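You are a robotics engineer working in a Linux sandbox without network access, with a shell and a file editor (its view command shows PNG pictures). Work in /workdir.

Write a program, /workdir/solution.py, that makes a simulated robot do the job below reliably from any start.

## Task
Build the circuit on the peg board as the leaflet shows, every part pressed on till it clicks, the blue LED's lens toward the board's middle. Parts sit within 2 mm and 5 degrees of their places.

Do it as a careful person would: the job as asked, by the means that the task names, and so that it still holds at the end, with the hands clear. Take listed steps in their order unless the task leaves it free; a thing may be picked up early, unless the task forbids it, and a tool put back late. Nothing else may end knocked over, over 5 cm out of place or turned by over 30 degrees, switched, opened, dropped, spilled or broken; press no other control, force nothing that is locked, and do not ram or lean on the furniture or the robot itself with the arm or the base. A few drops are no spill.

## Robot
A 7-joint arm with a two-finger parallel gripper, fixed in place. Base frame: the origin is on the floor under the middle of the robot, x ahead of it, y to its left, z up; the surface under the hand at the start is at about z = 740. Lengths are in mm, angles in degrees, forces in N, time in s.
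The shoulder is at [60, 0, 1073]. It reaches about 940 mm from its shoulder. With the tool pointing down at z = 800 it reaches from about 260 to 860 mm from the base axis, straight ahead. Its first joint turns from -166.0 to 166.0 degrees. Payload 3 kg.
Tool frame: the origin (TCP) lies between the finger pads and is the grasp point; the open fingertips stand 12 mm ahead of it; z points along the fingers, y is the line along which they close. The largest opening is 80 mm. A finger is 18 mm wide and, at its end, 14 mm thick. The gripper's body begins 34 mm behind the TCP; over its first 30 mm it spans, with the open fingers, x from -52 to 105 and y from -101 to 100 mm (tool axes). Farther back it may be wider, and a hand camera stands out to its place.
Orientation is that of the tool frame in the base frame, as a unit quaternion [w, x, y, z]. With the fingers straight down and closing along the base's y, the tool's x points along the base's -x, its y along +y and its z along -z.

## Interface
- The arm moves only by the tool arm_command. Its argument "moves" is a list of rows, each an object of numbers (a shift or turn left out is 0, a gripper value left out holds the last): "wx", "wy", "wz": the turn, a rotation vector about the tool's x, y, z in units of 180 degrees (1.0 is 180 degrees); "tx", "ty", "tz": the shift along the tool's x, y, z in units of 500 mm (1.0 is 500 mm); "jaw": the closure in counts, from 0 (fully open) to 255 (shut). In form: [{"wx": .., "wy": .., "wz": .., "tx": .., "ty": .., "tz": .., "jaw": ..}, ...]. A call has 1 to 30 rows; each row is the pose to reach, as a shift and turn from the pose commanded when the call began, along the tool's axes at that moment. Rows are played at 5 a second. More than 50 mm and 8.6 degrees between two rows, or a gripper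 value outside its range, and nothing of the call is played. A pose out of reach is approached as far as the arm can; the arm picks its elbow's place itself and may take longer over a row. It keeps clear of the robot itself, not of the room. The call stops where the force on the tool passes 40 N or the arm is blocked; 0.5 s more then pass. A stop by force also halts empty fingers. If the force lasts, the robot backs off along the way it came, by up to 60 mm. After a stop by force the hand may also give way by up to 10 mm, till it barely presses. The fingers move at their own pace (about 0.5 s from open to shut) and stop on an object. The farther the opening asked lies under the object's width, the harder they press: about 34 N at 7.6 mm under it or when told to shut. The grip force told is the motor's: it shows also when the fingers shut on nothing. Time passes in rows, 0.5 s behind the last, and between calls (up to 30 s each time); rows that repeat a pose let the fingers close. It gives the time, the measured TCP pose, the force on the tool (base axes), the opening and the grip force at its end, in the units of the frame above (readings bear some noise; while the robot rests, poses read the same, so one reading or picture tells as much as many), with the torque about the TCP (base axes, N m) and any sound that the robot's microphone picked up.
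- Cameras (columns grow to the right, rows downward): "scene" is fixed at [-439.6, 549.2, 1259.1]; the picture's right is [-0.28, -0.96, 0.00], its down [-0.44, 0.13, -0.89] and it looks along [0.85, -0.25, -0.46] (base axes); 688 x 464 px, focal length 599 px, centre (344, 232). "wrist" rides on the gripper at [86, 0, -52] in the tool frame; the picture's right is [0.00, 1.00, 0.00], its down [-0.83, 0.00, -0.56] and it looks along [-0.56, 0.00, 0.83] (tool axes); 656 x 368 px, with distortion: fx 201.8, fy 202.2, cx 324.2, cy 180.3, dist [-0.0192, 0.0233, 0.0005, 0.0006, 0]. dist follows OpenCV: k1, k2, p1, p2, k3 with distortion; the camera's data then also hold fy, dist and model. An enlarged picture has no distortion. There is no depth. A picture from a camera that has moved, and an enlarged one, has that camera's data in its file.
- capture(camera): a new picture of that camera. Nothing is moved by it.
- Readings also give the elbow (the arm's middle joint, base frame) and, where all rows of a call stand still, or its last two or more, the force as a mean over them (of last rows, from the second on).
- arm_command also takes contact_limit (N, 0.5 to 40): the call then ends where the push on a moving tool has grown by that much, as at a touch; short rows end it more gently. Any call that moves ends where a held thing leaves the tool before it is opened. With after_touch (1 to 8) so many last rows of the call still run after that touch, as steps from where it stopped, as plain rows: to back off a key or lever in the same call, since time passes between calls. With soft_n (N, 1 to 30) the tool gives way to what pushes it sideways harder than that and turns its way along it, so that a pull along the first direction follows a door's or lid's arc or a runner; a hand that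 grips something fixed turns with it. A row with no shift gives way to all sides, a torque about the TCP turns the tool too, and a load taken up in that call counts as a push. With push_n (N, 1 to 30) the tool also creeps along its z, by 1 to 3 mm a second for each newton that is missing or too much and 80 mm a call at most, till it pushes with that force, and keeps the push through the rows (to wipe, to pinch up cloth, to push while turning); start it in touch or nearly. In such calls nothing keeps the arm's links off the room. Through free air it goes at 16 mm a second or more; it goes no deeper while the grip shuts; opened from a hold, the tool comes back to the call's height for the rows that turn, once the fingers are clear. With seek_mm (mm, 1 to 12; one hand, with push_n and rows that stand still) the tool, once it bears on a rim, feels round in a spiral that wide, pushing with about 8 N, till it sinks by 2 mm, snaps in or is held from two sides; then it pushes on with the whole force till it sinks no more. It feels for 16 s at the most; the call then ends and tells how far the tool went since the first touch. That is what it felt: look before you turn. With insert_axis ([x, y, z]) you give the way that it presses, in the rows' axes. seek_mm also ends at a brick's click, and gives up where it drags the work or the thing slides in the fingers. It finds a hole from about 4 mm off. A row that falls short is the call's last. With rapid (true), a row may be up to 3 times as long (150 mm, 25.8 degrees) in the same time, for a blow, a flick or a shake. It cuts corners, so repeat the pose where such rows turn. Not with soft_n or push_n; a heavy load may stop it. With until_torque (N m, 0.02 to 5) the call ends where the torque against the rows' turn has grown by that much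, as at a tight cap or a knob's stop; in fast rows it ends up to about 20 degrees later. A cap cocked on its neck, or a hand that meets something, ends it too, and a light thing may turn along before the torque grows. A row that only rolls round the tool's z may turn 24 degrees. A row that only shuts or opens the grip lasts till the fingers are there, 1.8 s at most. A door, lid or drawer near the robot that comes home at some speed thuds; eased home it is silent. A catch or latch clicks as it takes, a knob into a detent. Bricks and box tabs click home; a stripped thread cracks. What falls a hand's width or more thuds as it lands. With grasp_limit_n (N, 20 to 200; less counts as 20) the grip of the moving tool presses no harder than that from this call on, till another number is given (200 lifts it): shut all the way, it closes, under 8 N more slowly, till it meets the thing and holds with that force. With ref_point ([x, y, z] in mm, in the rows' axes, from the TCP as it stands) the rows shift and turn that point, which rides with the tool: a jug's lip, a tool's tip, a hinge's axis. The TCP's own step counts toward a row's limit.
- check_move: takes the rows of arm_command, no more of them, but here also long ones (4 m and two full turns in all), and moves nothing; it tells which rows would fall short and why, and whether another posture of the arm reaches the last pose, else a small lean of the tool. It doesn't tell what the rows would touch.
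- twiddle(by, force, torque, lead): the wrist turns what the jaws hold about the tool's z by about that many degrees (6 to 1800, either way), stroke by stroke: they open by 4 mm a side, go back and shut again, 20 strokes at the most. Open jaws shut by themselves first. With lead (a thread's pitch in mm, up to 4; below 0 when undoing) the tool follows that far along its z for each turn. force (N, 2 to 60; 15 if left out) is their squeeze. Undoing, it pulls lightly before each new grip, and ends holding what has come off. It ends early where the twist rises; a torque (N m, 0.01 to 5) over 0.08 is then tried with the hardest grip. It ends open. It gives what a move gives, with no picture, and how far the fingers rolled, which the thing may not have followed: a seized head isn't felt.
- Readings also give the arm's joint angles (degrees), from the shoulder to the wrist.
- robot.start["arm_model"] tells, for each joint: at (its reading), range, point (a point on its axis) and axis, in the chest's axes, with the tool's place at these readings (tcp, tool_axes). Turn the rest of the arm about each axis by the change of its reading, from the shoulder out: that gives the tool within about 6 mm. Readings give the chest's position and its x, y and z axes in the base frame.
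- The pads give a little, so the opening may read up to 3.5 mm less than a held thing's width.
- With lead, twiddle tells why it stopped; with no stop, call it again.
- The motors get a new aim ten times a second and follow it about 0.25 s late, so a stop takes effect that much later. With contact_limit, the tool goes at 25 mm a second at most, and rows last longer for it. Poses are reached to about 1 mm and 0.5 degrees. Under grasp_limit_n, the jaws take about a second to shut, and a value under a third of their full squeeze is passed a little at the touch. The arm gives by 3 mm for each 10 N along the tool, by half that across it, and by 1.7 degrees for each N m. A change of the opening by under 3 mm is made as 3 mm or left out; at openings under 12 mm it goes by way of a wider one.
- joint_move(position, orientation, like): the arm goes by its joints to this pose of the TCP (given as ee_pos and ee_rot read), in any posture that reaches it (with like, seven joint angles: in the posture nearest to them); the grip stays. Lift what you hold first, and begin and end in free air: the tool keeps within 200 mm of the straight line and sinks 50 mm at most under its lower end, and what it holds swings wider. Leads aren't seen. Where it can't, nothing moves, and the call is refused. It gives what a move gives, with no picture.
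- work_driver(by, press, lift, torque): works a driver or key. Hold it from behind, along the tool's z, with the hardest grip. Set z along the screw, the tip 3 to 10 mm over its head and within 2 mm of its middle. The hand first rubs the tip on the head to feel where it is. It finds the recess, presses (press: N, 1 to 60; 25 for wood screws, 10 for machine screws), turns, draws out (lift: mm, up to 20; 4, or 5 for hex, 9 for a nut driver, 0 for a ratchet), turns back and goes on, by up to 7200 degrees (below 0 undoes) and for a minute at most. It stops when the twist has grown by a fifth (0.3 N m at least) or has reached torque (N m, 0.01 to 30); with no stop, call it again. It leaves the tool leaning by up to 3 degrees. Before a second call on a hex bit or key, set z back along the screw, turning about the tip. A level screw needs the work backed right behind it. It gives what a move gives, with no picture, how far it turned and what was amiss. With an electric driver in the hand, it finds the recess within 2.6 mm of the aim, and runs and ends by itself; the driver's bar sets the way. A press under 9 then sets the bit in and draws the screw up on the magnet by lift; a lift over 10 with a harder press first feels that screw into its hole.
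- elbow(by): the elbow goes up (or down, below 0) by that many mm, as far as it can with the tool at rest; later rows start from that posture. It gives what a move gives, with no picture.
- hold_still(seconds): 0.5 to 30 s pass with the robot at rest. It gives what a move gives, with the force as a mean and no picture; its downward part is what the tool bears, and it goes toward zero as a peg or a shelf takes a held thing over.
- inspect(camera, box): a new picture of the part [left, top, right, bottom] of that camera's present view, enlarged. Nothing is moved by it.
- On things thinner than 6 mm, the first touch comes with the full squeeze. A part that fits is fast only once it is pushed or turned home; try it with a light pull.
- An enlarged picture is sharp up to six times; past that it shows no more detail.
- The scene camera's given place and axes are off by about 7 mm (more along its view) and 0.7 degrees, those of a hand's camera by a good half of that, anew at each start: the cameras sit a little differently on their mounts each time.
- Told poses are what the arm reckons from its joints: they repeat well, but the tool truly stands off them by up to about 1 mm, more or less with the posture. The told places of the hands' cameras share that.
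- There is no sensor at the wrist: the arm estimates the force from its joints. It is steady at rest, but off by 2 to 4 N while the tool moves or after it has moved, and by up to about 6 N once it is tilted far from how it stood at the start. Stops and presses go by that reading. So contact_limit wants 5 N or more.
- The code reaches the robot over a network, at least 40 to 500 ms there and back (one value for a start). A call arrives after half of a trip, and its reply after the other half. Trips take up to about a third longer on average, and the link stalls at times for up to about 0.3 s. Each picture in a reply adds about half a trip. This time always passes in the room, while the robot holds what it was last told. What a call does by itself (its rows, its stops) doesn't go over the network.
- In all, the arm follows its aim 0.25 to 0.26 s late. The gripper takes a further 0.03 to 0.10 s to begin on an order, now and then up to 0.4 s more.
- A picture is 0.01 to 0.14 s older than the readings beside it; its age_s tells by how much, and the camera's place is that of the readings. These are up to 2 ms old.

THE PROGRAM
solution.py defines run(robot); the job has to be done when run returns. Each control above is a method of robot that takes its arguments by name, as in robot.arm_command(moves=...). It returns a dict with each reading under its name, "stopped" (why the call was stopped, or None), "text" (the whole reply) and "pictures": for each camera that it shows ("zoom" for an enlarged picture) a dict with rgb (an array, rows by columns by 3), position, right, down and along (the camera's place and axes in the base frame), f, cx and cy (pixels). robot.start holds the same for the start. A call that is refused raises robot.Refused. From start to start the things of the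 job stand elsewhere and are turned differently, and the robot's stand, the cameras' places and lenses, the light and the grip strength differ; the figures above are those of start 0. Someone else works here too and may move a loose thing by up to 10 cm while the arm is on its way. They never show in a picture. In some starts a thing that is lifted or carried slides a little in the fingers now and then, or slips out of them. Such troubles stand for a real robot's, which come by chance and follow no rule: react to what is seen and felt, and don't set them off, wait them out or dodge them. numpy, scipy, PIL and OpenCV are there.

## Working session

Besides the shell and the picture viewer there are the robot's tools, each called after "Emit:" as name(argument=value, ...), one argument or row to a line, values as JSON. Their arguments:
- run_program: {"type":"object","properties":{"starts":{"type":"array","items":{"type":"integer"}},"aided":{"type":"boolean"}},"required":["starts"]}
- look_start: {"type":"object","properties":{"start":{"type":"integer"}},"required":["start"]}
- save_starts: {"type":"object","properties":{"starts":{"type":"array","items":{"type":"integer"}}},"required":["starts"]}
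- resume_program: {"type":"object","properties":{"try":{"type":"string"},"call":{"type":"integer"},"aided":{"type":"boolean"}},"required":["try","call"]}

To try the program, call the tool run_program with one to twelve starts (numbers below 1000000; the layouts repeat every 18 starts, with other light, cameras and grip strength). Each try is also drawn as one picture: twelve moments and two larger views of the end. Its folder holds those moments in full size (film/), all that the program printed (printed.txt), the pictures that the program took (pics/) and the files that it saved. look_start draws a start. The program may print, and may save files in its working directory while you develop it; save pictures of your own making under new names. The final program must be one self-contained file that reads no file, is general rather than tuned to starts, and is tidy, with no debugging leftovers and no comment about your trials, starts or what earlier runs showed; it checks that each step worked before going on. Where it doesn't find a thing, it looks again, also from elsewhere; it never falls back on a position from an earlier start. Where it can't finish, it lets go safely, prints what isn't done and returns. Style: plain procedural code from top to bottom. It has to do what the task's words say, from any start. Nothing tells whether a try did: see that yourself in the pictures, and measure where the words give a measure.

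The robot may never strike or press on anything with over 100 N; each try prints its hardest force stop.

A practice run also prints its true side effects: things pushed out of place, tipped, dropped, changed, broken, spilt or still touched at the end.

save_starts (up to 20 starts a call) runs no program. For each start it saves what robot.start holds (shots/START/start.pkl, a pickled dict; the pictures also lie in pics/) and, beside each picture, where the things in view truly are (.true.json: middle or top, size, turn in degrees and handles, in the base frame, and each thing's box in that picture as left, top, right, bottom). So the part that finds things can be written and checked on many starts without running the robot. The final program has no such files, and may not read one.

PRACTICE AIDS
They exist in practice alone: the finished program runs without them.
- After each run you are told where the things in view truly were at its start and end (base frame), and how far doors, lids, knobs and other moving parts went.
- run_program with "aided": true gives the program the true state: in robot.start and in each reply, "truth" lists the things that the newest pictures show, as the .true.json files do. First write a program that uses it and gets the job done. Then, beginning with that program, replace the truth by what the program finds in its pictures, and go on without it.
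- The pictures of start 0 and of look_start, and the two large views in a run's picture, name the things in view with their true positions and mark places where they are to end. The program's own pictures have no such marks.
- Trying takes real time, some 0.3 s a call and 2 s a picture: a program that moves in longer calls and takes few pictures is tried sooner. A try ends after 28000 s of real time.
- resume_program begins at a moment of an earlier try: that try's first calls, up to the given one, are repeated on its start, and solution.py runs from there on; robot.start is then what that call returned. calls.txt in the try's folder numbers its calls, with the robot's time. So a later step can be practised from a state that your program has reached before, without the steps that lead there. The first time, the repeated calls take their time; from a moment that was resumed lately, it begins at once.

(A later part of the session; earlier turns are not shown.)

```bash
cd /workdir && cat mk.sh && wc -l src/*.py dev.py && cat src/a_geom.py src/b_shapes.py src/c_arm.py
```

```text
#!/bin/bash
# ./mk.sh: lib.py + solution.py with logging; ./mk.sh final: the clean program
cd /workdir
cat src/[a-y]*.py dev.py > lib.py
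if [ "$1" = final ]; then cat src/[a-y]*.py | grep -v '#dbg$' > solution.py; elif [ "$1" = dev ]; then cp lib.py solution.py; elif [ -n "$1" ]; then cat lib.py $1 > solution.py; fi
true
   66 src/a_geom.py
  106 src/b_shapes.py
  129 src/c_arm.py
  159 src/d_pics.py
   82 src/e_board.py
  123 src/f_table.py
   47 src/g_travel.py
   87 src/h_parts.py
  129 src/i_find.py
  130 src/j_plan.py
  119 src/k_act.py
   70 src/y_job.py
   34 dev.py
 1281 total
"""Builds the press-stud circuit of the leaflet on the peg board.

The hand camera is calibrated on the board. Then the parts are fetched level by level: each is
measured where it lies, laid flat first if it cannot be taken as it is, measured again in the
fingers over its place, seated, pressed till it snaps, and checked. Lengths are in mm, angles in
degrees, poses are 4 x 4 matrices in the robot's base frame.
"""
from itertools import product
from types import SimpleNamespace

import cv2
import numpy as np
from numpy.linalg import inv, norm
from scipy.optimize import least_squares
from scipy.spatial import ConvexHull
from scipy.spatial.transform import Rotation

# ---------------------------------------------------------------- poses


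def pose(position=(0, 0, 0), rotation=None):
    T = np.eye(4)
    T[:3, 3] = position
    if rotation is not None:
        T[:3, :3] = rotation
    return T


def step(v):
    """Pose from a shift and a rotation vector."""
    return pose(v[:3], cv2.Rodrigues(np.radians(np.array(v[3:6], float)))[0])


def unstep(T):
    return np.r_[T[:3, 3], Rotation.from_matrix(T[:3, :3]).as_rotvec(degrees=True)]


def turn(axis, angle):
    return step(np.r_[0, 0, 0, angle * np.eye(3)["xyz".index(axis)]])


def lift(height):
    return pose((0, 0, height))


def apply(T, points):
    return np.asarray(points, float) @ T[:3, :3].T + T[:3, 3]


def unit(v):
    return v / (norm(v, axis=-1, keepdims=True) + 1e-9)


def heading(v):
    return float(np.degrees(np.arctan2(v[1], v[0])))


def angle_between(a, b):
    return float(np.degrees(np.arctan2(norm(np.cross(a, b)), np.dot(a, b))))


def tilt_of(T):
    return angle_between(T[:3, 2], (0, 0, 1))


DOWN = turn("y", 180)


# ---------------------------------------------------------------- shapes
# A solid is convex. An edge sample lies between two faces and shows where just one of them faces
# the camera; its tint weighs the picture's channels so that the inner side reads higher.

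EDGE = np.dtype([("at", float, 3), ("along", float, 3), ("out", float, 3), ("faces", float, (2, 3)),
                 ("tint", float, 4), ("width", float)])
RED, GREEN, BLUE, THING = np.eye(4)
LIGHT = (RED + GREEN + BLUE) / 3


def rectangle(hx, hy, x=0.0, y=0.0):
    return np.array([(hx, -hy), (hx, hy), (-hx, hy), (-hx, -hy)]) + np.array((x, y), float)


def octagon(hx, hy, cut, x=0.0, y=0.0):
    half = np.array([(hx, cut - hy), (hx, hy - cut), (hx - cut, hy), (cut - hx, hy)])
    return np.vstack([half, -half]) + np.array((x, y), float)


def circle(r, x=0.0, y=0.0, sides=16):
    angles = np.arange(sides) * 2 * np.pi / sides
    return np.stack([x + r * np.cos(angles), y + r * np.sin(angles)], 1)


def prism(outline, *heights):
    return np.vstack([np.c_[outline, np.full(len(outline), z)] for z in heights])


def spaced(a, b, gap):
    count = max(1, round(norm(b - a) / gap))
    return a + np.outer((np.arange(count) + 0.5) / count, b - a)


def marks(outline, z, tint, width=0.0, gap=2.0):
    """Samples along a printed outline (anticlockwise) or stroke; width makes it a drawn line."""
    corners = prism(np.asarray(outline, float), z)
    pairs = zip(corners, np.roll(corners, -1, 0)) if len(corners) > 2 else [corners]
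    return np.array([(at, unit(b - a), np.cross(unit(b - a), (0, 0, 1)), ((0, 0, 1), (0, 0, -1)), tint, width)
                     for a, b in pairs for at in spaced(a, b, gap)], EDGE)


def solid(*corners):
    """The convex hull of the corners, with samples along its edges."""
    hull = ConvexHull(np.vstack(corners))
    gap, rows = max(3.0, np.ptp(hull.points, axis=0).max() / 50), []
    for i, j in ((i, j) for i, row in enumerate(hull.neighbors) for j in row if i < j):
        faces = hull.equations[[i, j], :3]
        if faces[0] @ faces[1] < 0.999:
            a, b = hull.points[np.intersect1d(hull.simplices[i], hull.simplices[j])]
            rows += [(at, unit(b - a), unit(faces.sum(0)), faces, THING, 0) for at in spaced(a, b, gap)]
    edges, corners = np.array(rows, EDGE), hull.points[hull.vertices]
    return SimpleNamespace(corners=corners, points=np.vstack([corners, edges["at"]]), edges=edges,
                           planes=np.unique(hull.equations.round(4), axis=0))


def placed(T, solids):
    back = inv(T)
    return [SimpleNamespace(corners=apply(T, s.corners), points=apply(T, s.points), planes=s.planes @ back)
            for s in solids]


def crossings(solids, points, eye):
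    """Whether the solids lie before, and behind, each point as seen from the eye."""
    planes = np.vstack([s.planes for s in solids])
    firsts = np.cumsum([0] + [len(s.planes) for s in solids[:-1]])
    height = points @ planes[:, :3].T + planes[:, 3] + 0.1
    rate = (eye - points) @ planes[:, :3].T + 1e-9
    enter = np.maximum.reduceat(np.where(rate < 0, -height / rate, -np.inf), firsts, 1)
    leave = np.minimum.reduceat(np.where(rate > 0, -height / rate, np.inf), firsts, 1)
    return ((enter < leave) & (leave > 0) & (enter < 1)).any(1), ((enter < leave) & (enter < 0)).any(1)


def outside(s, points):
    """How far the points lie outside a solid; below zero inside it."""
    return (np.atleast_2d(points) @ s.planes[:, :3].T + s.planes[:, 3]).max(1)


def clearance(these, those, enough=10.0):
    """The least distance between two sets of solids, as far as it is under enough."""
    low, high = np.array([s.corners.min(0) for s in those]), np.array([s.corners.max(0) for s in those])
    for s in these:
        for k in np.flatnonzero(((low < s.corners.max(0) + enough) & (high > s.corners.min(0) - enough)).all(1)):
            enough = min(enough, outside(those[k], s.points).min(), outside(s, those[k].points).min())
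            if enough < 0:
                return enough
    return enough


# ---------------------------------------------------------------- the hand

MOUNT = pose((86.2, 0, -52.4)) @ turn("y", -34.2) @ turn("z", 90)
FINGER = [solid(prism(rectangle(8.2, 7, 0, 7), 12), prism(rectangle(9, 7.5, 0, 7.5), -7)),
          solid(prism(rectangle(9, 3.8, 0, 11.2), -6), prism(rectangle(10.5, 6.3, 0, 20.3), -23)),
          solid(prism(rectangle(10.5, 7.8, 0, 18.8), -22, -35))]
BODY = [solid(prism(rectangle(22, 101), -34, -107)),
        solid(prism(rectangle(53, 45), -45, -107)),
        solid(prism(rectangle(33, 32, 63), -48), prism(rectangle(39, 32, 69), -67, -107)),
        solid(prism(circle(46), -107), prism(circle(62), -170, -270))]
STRAIGHTEST_ELBOW = 33.0


def fingers(T, opening):
    finger = pose((0, opening / 2, 0))
    return placed(T @ finger, FINGER) + placed(T @ turn("z", 180) @ finger, FINGER)


# ---------------------------------------------------------------- the arm


def told_pose(reading):
    w, x, y, z = reading["ee_rot"]
    return pose(reading["ee_pos"], Rotation.from_quat([x, y, z, w]).as_matrix())


def tool_pose(job):
    """Where the tool is, in the frame that the hand camera measures in."""
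    return pose(-job.shift) @ told_pose(job.reading)


def azimuth(job, point):
    return heading(np.asarray(point)[:2] - job.shoulder[:2])


def radius(job, point):
    return float(norm(np.asarray(point)[:2] - job.shoulder[:2]))


def lean_and_twist(job, T):
    """A tool orientation as a lean from straight down, and a twist within the wrist's range."""
    axis = np.cross((0, 0, -1), T[:3, 2])
    lean = axis / max(norm(axis), 1e-9) * angle_between((0, 0, -1), T[:3, 2])
    upright = inv(step(np.r_[0, 0, 0, lean])) @ T @ DOWN
    facing = azimuth(job, T[:3, 3])
    return lean, facing + (heading(upright[:3, 0]) - facing + 135) % 360 - 135


def line(job, A, B, stride=45.0):
    """Poses from A (left out) to B, spaced as the arm's rows may be."""
    (lean_a, twist_a), (lean_b, twist_b) = lean_and_twist(job, A), lean_and_twist(job, B)
    turned = norm(lean_b - lean_a) + abs(twist_b - twist_a)
    count = max(1, int(np.ceil(max(norm(B[:3, 3] - A[:3, 3]) / stride, turned / min(8.0, stride)))))
    poses = []
    for f in np.arange(1, count + 1) / count:
        place = (1 - f) * A[:3, 3] + f * B[:3, 3]
        lean, twist = (1 - f) * lean_a + f * lean_b, (1 - f) * twist_a + f * twist_b
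        poses.append(step(np.r_[place, lean]) @ turn("z", twist) @ DOWN)
    return poses


def aim_of(job):
    return pose(-job.shift) @ job.aim


def play(job, poses, opening=None, pressing=False, **options):
    """Runs the tool through poses. False if the arm was stopped or fell short."""
    job.heard = ""
    for first in range(0, len(poses), 21):
        chunk = [pose(job.shift) @ T for T in poses[first:first + 21]]
        rows = []
        for T in chunk:
            v = unstep(inv(job.aim) @ T) / (500, 500, 500, 180, 180, 180)
            rows.append(dict(zip(("tx", "ty", "tz", "wx", "wy", "wz"), map(float, v))))
            if opening is not None:
                rows[-1]["jaw"] = int(np.clip(round(255 * (1 - opening / 80)), 0, 255))
        job.reading = job.robot.arm_command(moves=rows, **options)
        job.heard += str(job.reading.get("heard", ""))
        job.aim = chunk[-1]
        miss = unstep(inv(job.aim) @ told_pose(job.reading))
        short = not pressing and (norm(miss[:3]) > 3.5 or norm(miss[3:]) > 2)
        if job.reading["stopped"] or short:
            job.aim = told_pose(job.reading)
            return False
    return True


def move(job, T, opening=None, stride=45.0, **options):
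    return play(job, line(job, aim_of(job), T, stride) + [T], opening, **options)


def settle(job, T, stride=10.0, within=0.35):
    """Moves to T and trims away the error that the joints' friction leaves."""
    goal = T
    for _ in range(4):
        if not move(job, goal, stride=stride):
            return False
        miss = T[:3, 3] - tool_pose(job)[:3, 3]
        if norm(miss[:2]) < within and abs(miss[2]) < 0.6:
            break
        goal = pose(0.8 * miss) @ goal
    return True


def set_jaws(job, opening, **options):
    play(job, [aim_of(job)] * 3, opening, pressing=True, **options)


def arm_pose(job, joints):
    """The tool's pose at these joint angles, and each joint's axis and a point on it."""
    model = job.arm_model
    T, axes, points = pose(job.chest), [], []
    for angle, at, point, axis in zip(joints, model["at"], model["point"], model["axis"]):
        axes.append(T[:3, :3] @ axis)
        points.append(apply(T, point))
        R = cv2.Rodrigues(np.radians(angle - at) * np.array(axis))[0]
        T = T @ pose(point - R @ point, R)
    return T @ pose(model["tcp"], np.transpose(model["tool_axes"])), np.array(axes), np.array(points)


def posture(job, T):
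    """The wrist's place in an elbow-up posture that reaches T with room to spare, or None."""
    low, high = np.transpose(job.arm_model["range"]) + [[4], [-4]]
    low[3] = STRAIGHTEST_ELBOW
    facing = azimuth(job, T[:3, 3])
    joints = np.clip([facing, 35, 0, 95, 0, 50, facing - lean_and_twist(job, T)[1]], low, high)
    before = np.inf
    for _ in range(40):
        now, axes, points = arm_pose(job, joints)
        spin = cv2.Rodrigues(T[:3, :3] @ now[:3, :3].T)[0].ravel()
        error = np.r_[T[:3, 3] - now[:3, 3], 300 * spin]
        if norm(error) < 1:
            return points[5]
        if abs(before - norm(error)) < 0.01 * norm(error):
            break
        before = norm(error)
        J = np.hstack([np.cross(axes, now[:3, 3] - points), 300 * axes]).T
        push = J.T @ error
        weight = np.where(((joints <= low) & (push < 0)) | ((joints >= high) & (push > 0)), 0.0, 1.0)
        weight[2] *= 0.05
        change = np.degrees(weight * (J.T @ np.linalg.solve((J * weight) @ J.T + 100 * np.eye(6), error)))
        joints = np.clip(joints + change * min(1, 20 / (np.abs(change).max() + 1e-9)), low, high)
        if abs(joints[2]) > 25:
            break
    return None
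```

```bash
cd /workdir && cat src/d_pics.py src/e_board.py
```

```text
# ---------------------------------------------------------------- pictures


def view_of(picture):
    """A picture with its camera; a fourth channel is kept for telling things from background."""
    axes = np.stack([picture["right"], picture["down"], picture["along"]], 1)
    told = pose(picture["position"], Rotation.from_matrix(axes).as_matrix())
    image = np.dstack([picture["rgb"], np.zeros(picture["rgb"].shape[:2])]).astype(np.float32)
    return SimpleNamespace(told=told, pose=told, f=picture["f"], image=image,
                           centre=np.array([picture["cx"], picture["cy"]]) - 0.5,
                           clear=np.ones(image.shape[:2], np.float32))


def pixels(view, points, T=np.eye(4)):
    """Where points, given in the frame T, appear in the view."""
    q = apply(inv(view.pose) @ T, points)
    return view.centre + view.f * q[..., :2] / np.maximum(q[..., 2:], 1.0)


def sample(image, at, border=cv2.BORDER_REPLICATE):
    at = np.clip(at, -9999, 9999).astype(np.float32)
    return cv2.remap(image, at[..., 0], at[..., 1], cv2.INTER_LINEAR, borderMode=border)


def covered(view, solids, grow=0):
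    """The pixels that these solids cover."""
    mask = np.zeros(view.clear.shape, np.uint8)
    for s in solids:
        ahead = s.points[apply(inv(view.pose), s.points)[:, 2] > 10]
        if len(ahead):
            cv2.fillConvexPoly(mask, cv2.convexHull(np.round(4 * pixels(view, ahead)).astype(np.int32)), 1, shift=2)
    return cv2.dilate(mask, np.ones((2 * grow + 1,) * 2, np.uint8)) > 0


def look(job, points, zoom=6.0):
    """An enlarged hand-camera picture that just holds the given points."""
    lens = job.robot.start["pictures"]["wrist"]
    size = np.array(lens["rgb"].shape[1::-1])
    q = apply(inv(tool_pose(job) @ MOUNT @ job.correction), points)
    at = (lens["cx"], lens["cy"]) + lens["f"] * q[:, :2] / np.maximum(q[:, 2:], 20.0)
    low, high = np.clip(at.min(0), 0, size), np.clip(at.max(0), 0, size)
    half = size / 2 * np.clip(((high - low) / size).max(), 1 / zoom, 1)
    middle = np.clip((low + high) / 2, half, size - half)
    box = [int(round(x)) for x in (*(middle - half), *(middle + half))]
    view = view_of(job.robot.inspect(camera="wrist", box=box)["pictures"]["zoom"])
    view.pose = view.told @ job.correction
    view.tool = view.told @ inv(MOUNT)
    view.opening = job.reading["opening"]
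    view.clear[covered(view, fingers(view.tool, view.opening), round(view.f / 130))] = 0
    view.clear[max(0, int(pixels(view, (24, 0, -32), view.tool)[1])):] = 0
    job.shift = np.array(job.reading["ee_pos"]) - view.tool[:3, 3]
    return view


def camera_at(job, target, distance, twist, slant, aside=0.0):
    """The tool pose that sets the camera so far from the target, its sight so far off the vertical."""
    facing = turn("z", azimuth(job, target) + twist)
    eye = np.asarray(target) + apply(facing @ turn("y", -slant), (0, aside, distance))
    tool = facing @ turn("y", np.clip(18 - slant, -20, 20)) @ DOWN
    return pose(eye - apply(tool, MOUNT[:3, 3])) @ tool


def top_view(view, frame, half, scale):
    """The view laid out on the plane of a frame (columns along x, rows along y), and where it is valid."""
    x, y = np.meshgrid(*(np.arange(int(2 * n * scale)) / scale - n for n in half))
    ground = np.stack([x, y, np.zeros_like(x)], -1)
    at = pixels(view, ground, frame)
    ahead = apply(inv(view.pose) @ frame, ground)[..., 2] > 30
    return sample(view.image, at), ahead & (sample(view.clear, at, cv2.BORDER_CONSTANT) > 0.99)


def stencil(polygon, angle, scale):
    """A polygon, turned by angle, drawn as an averaging kernel."""
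    half = int(np.ceil(norm(polygon, axis=1).max() * scale)) + 1
    kernel = np.zeros((2 * half + 1,) * 2, np.uint8)
    corners = half + scale * polygon @ turn("z", angle)[:2, :2].T
    cv2.fillConvexPoly(kernel, np.round(16 * corners).astype(np.int32), 255, cv2.LINE_AA, 4)
    return kernel.astype(np.float32) / kernel.sum()


def peak(score, frame, half, scale, angle):
    """The best value of a map over a top view, and the pose that it stands for."""
    row, column = np.unravel_index(np.argmax(score), score.shape)
    return score[row, column], frame @ pose((column / scale - half[0], row / scale - half[1], 0)) @ turn("z", angle)


# ---------------------------------------------------------------- fitting a model to pictures


def sightings(view, model, T, reach):
    """Seeks the model's visible edges within reach of where the pose T puts them.

    Gives the model points that were found, the normal (camera axes) of the plane of sight that
    each should lie in, their pixels per mm, and how many were sought.
    """
    seen_from = inv(T) @ view.pose
    edges, eye = model.edges, seen_from[:3, 3]
    facing = np.einsum("nij,nj->ni", edges["faces"], eye - edges["at"])
    edges = edges[(facing.prod(1) < 0) & ((edges["tint"][:, 3] > 0) | (facing[:, 0] > 0))]
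    at = pixels(view, edges["at"], T)
    if len(edges):
        before, behind = crossings(model.solids, edges["at"], eye)
        clear = sample(view.clear, at[None], cv2.BORDER_CONSTANT)[0] > 0.99
        keep = clear & ~before & ~(behind & (edges["tint"][:, 3] > 0))
        edges, at = edges[keep], at[keep]
    if not len(edges):
        return np.zeros((0, 3)), np.zeros((0, 3)), np.zeros(0), 0
    along = unit(pixels(view, edges["at"] + 0.1 * edges["along"], T) - at)
    normal = along[:, ::-1] * (1, -1)
    spread = (normal * (pixels(view, edges["at"] + 0.1 * edges["out"], T) - at)).sum(1) * 10
    normal *= np.where(spread < 0, -1, 1)[:, None]
    scale = view.f / np.maximum(apply(inv(seen_from), edges["at"])[:, 2], 1)
    span = np.maximum(reach * scale, 1.5)
    ramp = np.linspace(-1, 1, 2 * int(np.clip(1.5 * np.median(span), 4, 30)) + 1)
    drawn = edges["width"][:, None] > 0
    apart = np.maximum(np.where(drawn[:, 0], 1.6, 1.0), np.maximum(edges["width"] * np.abs(spread) * 0.9, span / 20))

    def profile(side):
        where = at[:, None] + (np.outer(span, ramp) + side * apart[:, None])[..., None] * normal[:, None]
        colours = sum(sample(view.image, where + k * along[:, None]) for k in (-0.8, 0.8)) / 2
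        return np.einsum("nkc,nc->nk", colours, edges["tint"])

    inner, middle, outer = profile(-1), profile(0), profile(1)
    response = np.where(drawn, middle - (inner + outer) / 2, inner - outer)
    strength = (response - drawn * np.abs(inner - outer) / 4) / (np.abs(middle).mean(1, keepdims=True) + 20)
    crest = (response >= np.roll(response, 1, 1)) & (response >= np.roll(response, -1, 1)) & (np.abs(ramp) < 1)
    merit = crest * (strength > 0.06) * np.minimum(strength, 0.3 + 0.2 * strength) * (1 - 0.4 * ramp ** 2)
    rows, best = np.arange(len(edges)), np.clip(np.argmax(merit, 1), 1, len(ramp) - 2)
    left, top, right = (response[rows, best + k] for k in (-1, 0, 1))
    between = np.clip(0.5 * (left - right) / np.minimum(left - 2 * top + right, -1e-6), -0.5, 0.5)
    hit = at + (span * (ramp[best] + between * (ramp[1] - ramp[0])))[:, None] * normal
    planes = np.c_[normal, -(normal * (hit - view.centre)).sum(1) / view.f]
    found = merit[rows, best] > 0
    return edges["at"][found], planes[found], scale[found], len(edges)


def fit(views, model, T, reaches, stiffness=(0.1,) * 6, frame=None):
    """Refines a pose, held to its start by a stiffness along and about its own axes or a frame's.

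    Gives the pose and the share of the edges that agree with it.
    """
    axes = np.eye(6) if frame is None else np.kron(np.eye(2), (inv(frame) @ T)[:3, :3])
    start, spring, share = T, axes.T @ np.diag(np.square(stiffness)) @ axes, 0.0
    for reach in reaches:
        found = [sightings(view, model, T, reach) for view in views]
        points, scale = np.vstack([f[0] for f in found]), np.concatenate([f[2] for f in found])
        if len(points) < 8:
            return T, 0.0
        planes = np.vstack([np.c_[f[1], np.zeros(len(f[1]))] @ inv(view.pose) for f, view in zip(found, views)])
        for softness in (0.6, 0.3, 0.2):
            local = planes @ T
            miss = scale * ((local[:, :3] * points).sum(1) + local[:, 3])
            J = scale[:, None] * np.c_[local[:, :3], np.radians(np.cross(points, local[:, :3]))]
            weighted = J.T / (1 + (miss / np.maximum(0.4, softness * reach * scale)) ** 2)
            T = T @ step(-np.linalg.solve(weighted @ J + spring, weighted @ miss + spring @ unstep(inv(start) @ T)))
        share = (np.abs(miss) < np.maximum(0.7, 0.4 * scale)).sum() / sum(f[3] for f in found)
    return T, share


# ---------------------------------------------------------------- the board
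# Its frame lies in the middle of the printed sheet, x toward column 9 and y toward row P.

SHEET = 12.9  # the printed sheet over the table
BATTERY_OUTLINE = rectangle(32.4, 40.05, -90.47)


def peg(name):
    return np.array([28 * (int(name[1]) - 4.5), 28 * (3 - "PQRSTUV".index(name[0])), 0.0])


def board_model():
    edges = [marks(rectangle(145, 103), 0.1, LIGHT, gap=4), marks(BATTERY_OUTLINE, 0, -LIGHT, 0.7, 3)]
    for a, b in (("P2", "Q2"), ("U2", "V2"), ("P4", "P9"), ("V4", "V9"), ("R5", "T5"), ("R7", "T7"), ("R9", "T9")):
        half = np.abs(peg(a) - peg(b))[:2] / 2
        outline = octagon(*(half + np.where(half > 0, 8.54, 8.0)), 4.11, *(peg(a) + peg(b))[:2] / 2)
        edges.append(marks(outline, 0, -LIGHT, 0.7, 3))
    return SimpleNamespace(edges=np.concatenate(edges), solids=[solid(prism(rectangle(155, 113), -0.3, -SHEET))])


BOARD = board_model()
PEGS = solid(prism(rectangle(143, 101), 0, 5.85))


def spot_board(view, frame, half, scale):
    """A rough pose of the board in one view: a light sheet with a dark rim on all four sides."""
    image, valid = top_view(view, frame, half, scale)
    shade = np.log(image @ LIGHT.astype(np.float32) + 10)
    darkest = cv2.erode(shade, np.ones((3, 3)))
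    peaks = []
    for angle in range(0, 180, 4):
        sides = []
        for hx, hy, x, y in ((0, 85, 145, 0), (0, 85, -145, 0), (125, 0, 0, 103), (125, 0, 0, -103)):
            def strip(picture, out, width):
                centre = np.array((x, y)) * (1 + out / norm((x, y)))
                return cv2.filter2D(picture, -1, stencil(rectangle(hx or width, hy or width, *centre), angle, scale))
            sides.append(strip(shade, -14, 8) - strip(darkest, 5, 3))
        seen = cv2.filter2D(valid.astype(np.float32), -1, stencil(rectangle(150, 108), angle, scale))
        peaks.append(peak((np.min(sides, 0) + np.mean(sides, 0)) * (seen > 0.8), frame, half, scale, angle))
    return max(peaks, key=lambda p: p[0])[1]


def find_board(job):
    """Sets the board's pose from the hand camera, looking where the scene camera suggests and then around."""
    table = lift(740 + SHEET)
    hint = spot_board(view_of(job.robot.start["pictures"]["scene"]), pose((300, 0, 0)) @ table, (700, 950), 0.25)
    around = [apply(table @ turn("z", angle), (580, 0, 0)) for angle in (0, 40, -40, 80, -80)]
    for target in [hint[:3, 3]] + around:
        if not 330 < radius(job, target) < 850 or not move(job, camera_at(job, target, 380, 0, 20)):
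            continue
        view = look(job, prism(circle(270, *target[:2]), target[2]))
        rough = spot_board(view, pose(target), (380, 380), 0.4)
        move(job, camera_at(job, rough[:3, 3], 300, 0, 15))
        view = look(job, apply(rough, prism(rectangle(175, 135), 0)))
        fits = [fit([view], BOARD, rough @ turn("z", flip), (14, 10, 6, 3, 2, 1, 1)) for flip in (0, 180)]
        job.board, share = max(fits, key=lambda f: f[1])
        if share > 0.6:
            return [view]
    return []


def calibrate(job, views):
    """Finds the camera's true place on the hand, and the board's, from several sides."""
    for distance, twist, slant in ((190, -70, 25), (190, 0, 45), (190, 80, 10), (190, 150, 5), (180, 0, -5)):
        tool = camera_at(job, job.board[:3, 3], distance, twist, slant)
        if posture(job, tool) is not None and move(job, tool):
            views.append(look(job, apply(job.board, prism(rectangle(150, 108), 0))))
    poses = [fit([view], BOARD, job.board, (10, 6, 3, 1.5, 0.8)) for view in views]
    found = [(view, sightings(view, BOARD, T, 0.8)) for view, (T, share) in zip(views, poses) if share > 0.5]

    def misses(x):
        rows = [x[6:] * (0.5, 0.5, 0.5, 2, 2, 2)]
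        for view, (points, planes, scale, _) in found:
            rows.append(scale * (planes * apply(inv(view.told @ step(x[6:])) @ job.board @ step(x[:6]), points)).sum(1))
        return np.concatenate(rows)

    x = least_squares(misses, least_squares(misses, np.zeros(12)).x, loss="cauchy", f_scale=0.7).x
    job.board, job.correction = job.board @ step(x[:6]), step(x[6:])
    job.table = job.board[2, 3] - SHEET
    return len(found) >= 3
```

```bash
cd /workdir && cat src/f_table.py src/g_travel.py src/h_parts.py
```

```text
# ---------------------------------------------------------------- the table

MAT = 6.0
LEAFLET = SimpleNamespace(edges=marks(rectangle(210, 148.5, 0, 148.5), 0, LIGHT, gap=8),
                          solids=[solid(prism(rectangle(210, 148.5, 0, 148.5), -0.3, -4))])
SPAN = (720, 400)


def hue_of(rgb):
    """Colour without brightness."""
    shares = rgb[..., :3] + 4
    return 3 * shares / shares.sum(-1, keepdims=True)


def usual(colours):
    """The colour that most of these pixels have."""
    some = colours[::1 + len(colours) // 400]
    near = norm(some[:, None] - some, axis=2) < 0.08
    return np.median(some[near[np.argmax(near.sum(1))]], 0)


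def on_plan(job, mask, scale):
    """The points of the table for which a mask over its plan is set."""
    return apply(job.plan, np.c_[np.argwhere(mask)[:, ::-1] / scale - SPAN, np.zeros(mask.sum())])


def plan_mask(job, solids, scale, grow=0):
    mask = np.zeros((int(2 * SPAN[1] * scale), int(2 * SPAN[0] * scale)), np.uint8)
    for s in solids:
        corners = (apply(inv(job.plan), s.corners)[:, :2] + SPAN) * scale
        cv2.fillConvexPoly(mask, cv2.convexHull(np.round(corners).astype(np.int32)), 1)
    return cv2.dilate(mask, np.ones((2 * round(grow * scale) + 1,) * 2, np.uint8)) > 0


def find_leaflet(job, views):
    """The leaflet and its stand as a solid: behind the board, a long foot where all views show paper."""
    frame, half, scale = job.plan @ pose((0, 250, 0)), (450, 250), 0.4
    paper = np.min([np.where(valid, cv2.dilate(np.log(image[..., 0] + 10), np.ones((5, 5))), 9)
                    for image, valid in (top_view(view, frame, half, scale) for view in views)], 0)
    paper[paper == 9] = np.median(paper[paper < 9])
    peaks = []
    for angle in range(-44, 45, 2):
        def strip(*shape):
            return cv2.filter2D(paper, -1, stencil(rectangle(*shape), angle, scale))
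        inside = np.min([strip(25, 8, x, 10) for x in (-183, -65, 65, 183)], 0)
        outside = np.max([strip(205, 3, 0, -12), strip(6, 10, -228, 0), strip(6, 10, 228, 0)], 0)
        peaks.append(peak(inside - outside, frame, half, scale, angle))
    foot = max(peaks, key=lambda p: p[0])[1] @ pose((0, -7, 5.5)) @ turn("x", 60)
    sheet = fit(views, LEAFLET, foot, (14, 10, 6, 4), (0.1, 3, 0.1, 100, 3, 3))[0]
    corners = apply(sheet, prism(rectangle(212, 150, 0, 148), 0))
    return solid(corners, np.c_[corners[:, :2] - np.outer(corners[:, 2] - job.table, sheet[:2, 2]) / 2, np.full(4, job.table)])


def find_grounds(job, views, scale=0.5):
    """The table top and the mats on it, each as a solid with its colour."""
    image, valid = 0, False
    for view in views[::-1]:
        view.clear[covered(view, [job.leaflet], 3)] = 0
        layer, seen = top_view(view, job.plan @ lift(MAT), SPAN, scale)
        image, valid = np.where(seen[..., None], layer, image), valid | seen
    hue = hue_of(cv2.GaussianBlur(image, (0, 0), 1))
    board = placed(job.board, BOARD.solids)
    job.white = usual(hue[valid & plan_mask(job, board, scale)])
    valid &= ~plan_mask(job, board, scale, 6)
    grounds, rest, top = [], valid & plan_mask(job, board, scale, 70), job.table
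    for _ in range(3):
        colour = usual(hue[rest])
        alike = valid & (norm(hue - colour, axis=2) < 0.45 * norm(colour - job.white))
        count, labels, sizes, _ = cv2.connectedComponentsWithStats(
            cv2.morphologyEx(alike.astype(np.uint8), cv2.MORPH_OPEN, np.ones((3, 3))), connectivity=4)
        areas = sizes[1:, 4] / scale ** 2
        if count < 2 or areas.max() < 15000:
            break
        keep = 1 + np.flatnonzero(areas > 5000 if not grounds else areas == areas.max())
        points = on_plan(job, np.isin(labels, keep), scale)[:, :2].astype(np.float32)
        outline = cv2.boxPoints(cv2.minAreaRect(points)) if grounds else cv2.convexHull(points)[:, 0]
        grounds.append(SimpleNamespace(solid=solid(prism(outline, top, top - 20)), colour=colour, top=top))
        if len(grounds) == 1:
            valid &= plan_mask(job, [grounds[0].solid], scale, 10)
            rest = valid & plan_mask(job, board, scale, 280)
        rest, top = rest & ~alike, job.table + MAT
    return grounds


def look_over_table(job):
    """Wide views from over the board and from either side of it."""
    views = []
    for aside, distance in ((0, 470), (-250, 400), (250, 400)):
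        target = apply(job.plan, (aside, -90, 0))
        target[:2] += max(0, 430 - radius(job, target)) * job.plan[:2, 1]
        move(job, camera_at(job, target, distance, 0, 8), 80)
        views.append(look(job, [target], 1))
    return views


def square(side):
    return np.ones((2 * int(side / 2) + 1,) * 2, np.uint8)


def mark_things(job, view):
    """Fills the view's fourth channel with how unlike the table and its mats each pixel is."""
    smooth = cv2.GaussianBlur(view.image, (0, 0), 0.8)
    hue, shade = hue_of(smooth), smooth[..., :3].mean(2)
    scale = view.f / (view.pose[2, 3] - job.table)
    table, *mats = [np.uint8(covered(view, [ground.solid])) for ground in job.grounds]
    view.known = (table > 0) & (view.clear > 0)
    view.known &= ~covered(view, [job.leaflet] + placed(job.board, BOARD.solids), round(scale))
    places = [cv2.erode(sum(mats, 0 * table), square(16 * scale)) == 0] + [cv2.dilate(m, square(10 * scale)) > 0 for m in mats]
    unlike = np.full(view.clear.shape, np.inf)
    for ground, there in zip(job.grounds, places):
        vivid = norm(ground.colour - job.white)
        off = norm(hue - ground.colour, axis=2) / max(0.14, vivid)
        bare = there & view.known & (off < 0.3)
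        if vivid < 0.14 and bare.sum() > 500:
            off = np.maximum(off, 1.7 - 3.3 * shade / np.median(shade[bare]))
        unlike = np.minimum(unlike, np.where(there, off, np.inf))
    thing = np.clip((unlike - 0.35) / 0.5, 0, 1)
    sealed = cv2.morphologyEx(np.uint8((thing > 0.4) & view.known), cv2.MORPH_CLOSE, square(2 * scale))
    _, labels, sizes, _ = cv2.connectedComponentsWithStats(1 - sealed, connectivity=4)
    inner = cv2.erode(np.uint8((labels == 0) | (sizes[labels, 4] < 500 * scale ** 2)), square(3))
    view.image[..., 3] = 255 * cv2.morphologyEx(np.maximum(thing, inner), cv2.MORPH_OPEN, square(3))


# ---------------------------------------------------------------- getting about

OVER = 82.0  # the tool's height over the table on its way


def reachable(job, T):
    key = (*np.round(T[:3, 3] / 8), *np.round(30 * T[:3, 1:3]).ravel())
    if key not in job.reached:
        wrist = posture(job, T)
        job.reached[key] = wrist is not None and wrist[2] > job.table + 95
    return job.reached[key]


def scenery(job):
    return [ground.solid for ground in job.grounds] + placed(job.board, BOARD.solids + [PEGS]) + [job.leaflet]


def travel(job, T, opening=None, over=OVER):
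    """Goes up, across at a height over the table, and down to T, keeping off the leaflet."""
    start = aim_of(job)
    ends = [lift(max(0, job.table + over - P[2, 3])) @ P for P in (start, T)]
    for back in (0, 40, 80, 120, 180):
        inward = [pose(-back * np.append(unit((P[:3, 3] - job.shoulder)[:2]), 0)) @ P for P in ends]
        stops = [start, ends[0], *inward, ends[1], T]
        path = [P for A, B in zip(stops, stops[1:]) if not np.allclose(A, B) for P in line(job, A, B)]
        room = min(8, *(clearance(placed(P, BODY), [job.leaflet]) - 0.1 for P in ends))
        if all(clearance(placed(P, BODY), [job.leaflet]) > room and reachable(job, P) for P in path[:-1]):
            break
    return play(job, path + [T, T], opening)


def look_from_two_sides(job, target, half):
    """Two close views of a patch of the table, from left and right as far as the arm can get there."""
    patch = apply(pose(target) @ turn("z", azimuth(job, target)), prism(rectangle(*half), 0))
    distance, views = max(110 + 0.6 * max(half), 2.3 * half[0]), []
    sides = (1, -1) if azimuth(job, aim_of(job)[:3, 3]) > azimuth(job, target) else (-1, 1)
    for side in sides:
        for aside, slant in product((0.4, 0.2, 0, -0.2), (12, 25, 38, 50)):
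            tool = camera_at(job, target, distance / np.cos(np.radians(slant)) ** 0.7, 0, slant, side * aside * distance)
            if clearance(placed(tool, BODY), [job.leaflet], 16) > 15 and reachable(job, tool):
                travel(job, tool, 80)
                views.append(look(job, patch))
                mark_things(job, views[-1])
                break
    return views


# ---------------------------------------------------------------- the parts
# A part's frame lies on its top face midway between its end studs, x along the row of studs.

PLATE, FOOT = 4.2, 7.35  # the plate's underside, and the sockets' rims, below the top face


def hold(axis, centre, width, cost):
    """A way to pinch a part: along which of its axes, where, and how wide it is there."""
    return SimpleNamespace(axis=np.eye(3)["xyz".index(axis)], centre=np.array(centre, float), width=width, cost=cost)


def kind_of(name, studs, outline, printed, mounted=(), holds=()):
    """A kind of part: its solids, the edges that show it by its contour, its print or both, and its holds."""
    solids = [solid(prism(outline, -0.4, 0.5 - PLATE)), *mounted]
    solids += [solid(prism(circle(4.4, x, sides=10), 0.5 - PLATE, -FOOT)) for x in studs]
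    solids += [solid(prism(circle(1.85, x, sides=6), -0.4, 2.8)) for x in studs]
    contour, printed = np.concatenate([s.edges for s in solids]), np.concatenate(printed)
    (hx, hy), y, z = np.ptp(outline, axis=0) / 2, outline[:, 1].mean(), -PLATE / 2
    offsets = [x for x in (0, 6, -6, 13, -13, 24, -24, 45, -45, 64, -64) if abs(x) < hx - 7]
    holds = [hold("y", (x, y, z), 2 * hy, abs(x) / 6) for x in offsets] + list(holds)
    holds += [hold("z", (x, 0, -2.3), 10.2, 8) for x in (studs[0], studs[-1])]
    if hx < 39:
        holds.append(hold("x", (0, y, z), 2 * hx, 3 if hx < 36 else 12))
    return SimpleNamespace(name=name, solids=solids, corners=np.vstack([s.corners for s in solids]), size=(hx, hy),
                           middle=y, holds=holds, edges=np.concatenate([contour, printed]),
                           contour=SimpleNamespace(solids=solids, edges=contour),
                           print=SimpleNamespace(solids=solids, edges=printed))


def link(name, count):
    studs = 28 * (np.arange(count) - (count - 1) / 2)
    printed = [marks(circle(4.48, x), 0.3, GREEN) for x in studs]
    printed += [marks([(x + d, -3.5), (x + d, 3.5)], 0, GREEN, 1.0, 1.2) for x in studs[:-1] for d in (11, 14, 17)]
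    return kind_of(name, studs, octagon(studs[-1] + 7.1, 6.5, 3.7), printed)


def module(name, label, ink, mounted=(), holds=()):
    """A grey plate with a label; the tint label tells that from the plate, and ink its lines from it."""
    printed = [marks([(x, -7.5), (x, 7.5)], 0, ink, 0.6, 1.2) for x in (-21.41, 21.41)]
    if label is not None:
        printed += [marks(circle(4.44, x), 0.57, -label) for x in (-28, 28)]
        printed += [marks(octagon(37.55, 9.75, 5.4), 0, label)]
    return kind_of(name, (-28, 28), octagon(38.9, 11.1, 6.2), printed, mounted, holds)


def column(*rings, x=0.0):
    return solid(*(prism(circle(r, x, sides=12), z) for r, z in rings))


TWO, THREE, SIX = link("two-stud link", 2), link("three-stud link", 3), link("six-stud link", 6)
RESISTOR = module("resistor", -LIGHT, LIGHT)
SWITCH = module("switch", -RED, LIGHT, [solid(prism(rectangle(8.4, 4.4), 0, 2.5)), solid(prism(rectangle(6.8, 3), 2.5, 9))])
FUSE = module("fuse", -BLUE, -RED, [solid(prism(rectangle(5, 3), 0, 4))])
LED = module("LED", -BLUE, LIGHT, [column((2.6, 0), (2.6, 5), x=16)])
CAPACITOR = module("capacitor", None, -LIGHT, [column((2.6, 0), (2.6, 6))])
LAMP = module("lamp", -BLUE, -RED, [column((6.5, 0), (6.5, 4.5)), column((5, 4.5), (5, 13)),
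                                    column((3.8, 13), (5.7, 18), (5.4, 22), (2.5, 25))],
              [hold("x", (0, 0, z), 11.4, 3) for z in (9, 12)])
MOTOR = module("motor", -LIGHT, LIGHT, [column((9.9, 0), (9.9, 24.5))],
               [hold("x", (0, 0, z), 19.8, 3) for z in (12, 17)])
BATTERY = kind_of("battery", (-28, 28), rectangle(38.6, 31.2, 0, 20.7),
                  [marks(circle(4.44, x), 0.57, LIGHT) for x in (-28, 28)]
                  + [marks(rectangle(3.4, 4.6, x, y), 0, RED) for x, y in ((-34.5, 21.2), (34.5, 40.2))],
                  [solid(prism(rectangle(29.4, 19.6, 0, 31), 0, 7), prism(rectangle(29.4, 13, 0, 31.5), 14.3)),
                   *(solid(prism(rectangle(1.3, 19.7, x, 31), 0, 13.3)) for x in (-28.1, 28.1))],
                  [hold("x", (0, 29, 7), 58.8, 2)])

# The leaflet, level by level. A part's x runs from its first peg to its second: so the battery's
# cells lie toward column 0, and the LED's lens toward the board's middle.
CIRCUIT = (((BATTERY, "T2", "R2"), (TWO, "P2", "Q2"), (TWO, "U2", "V2"), (SIX, "P4", "P9"), (SIX, "V4", "V9"),
            (THREE, "R5", "T5"), (THREE, "R7", "T7"), (THREE, "R9", "T9")),
           ((TWO, "Q2", "R2"), (TWO, "T2", "U2"), (SWITCH, "P2", "P4"), (FUSE, "V2", "V4"), (RESISTOR, "P5", "R5"),
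            (RESISTOR, "P7", "R7"), (RESISTOR, "T9", "V9"), (LED, "V5", "T5"), (LAMP, "T7", "V7"), (MOTOR, "P9", "R9")),
           ((CAPACITOR, "R5", "R7"), (CAPACITOR, "T7", "T9")))


def places_of_circuit():
    """Each part's place, as its pose on the board when it is snapped on."""
    return [SimpleNamespace(kind=kind, level=level, name=f"{kind.name} {a}-{b}",
                            pose=pose((peg(a) + peg(b)) / 2) @ lift(12.35 + 7.0 * level) @ turn("z", heading(peg(b) - peg(a))))
            for level, row in enumerate(CIRCUIT) for kind, a, b in row]


def solids_of(parts, frame=np.eye(4)):
    return [s for part in parts for s in placed(frame @ part.pose, part.kind.solids)]
```

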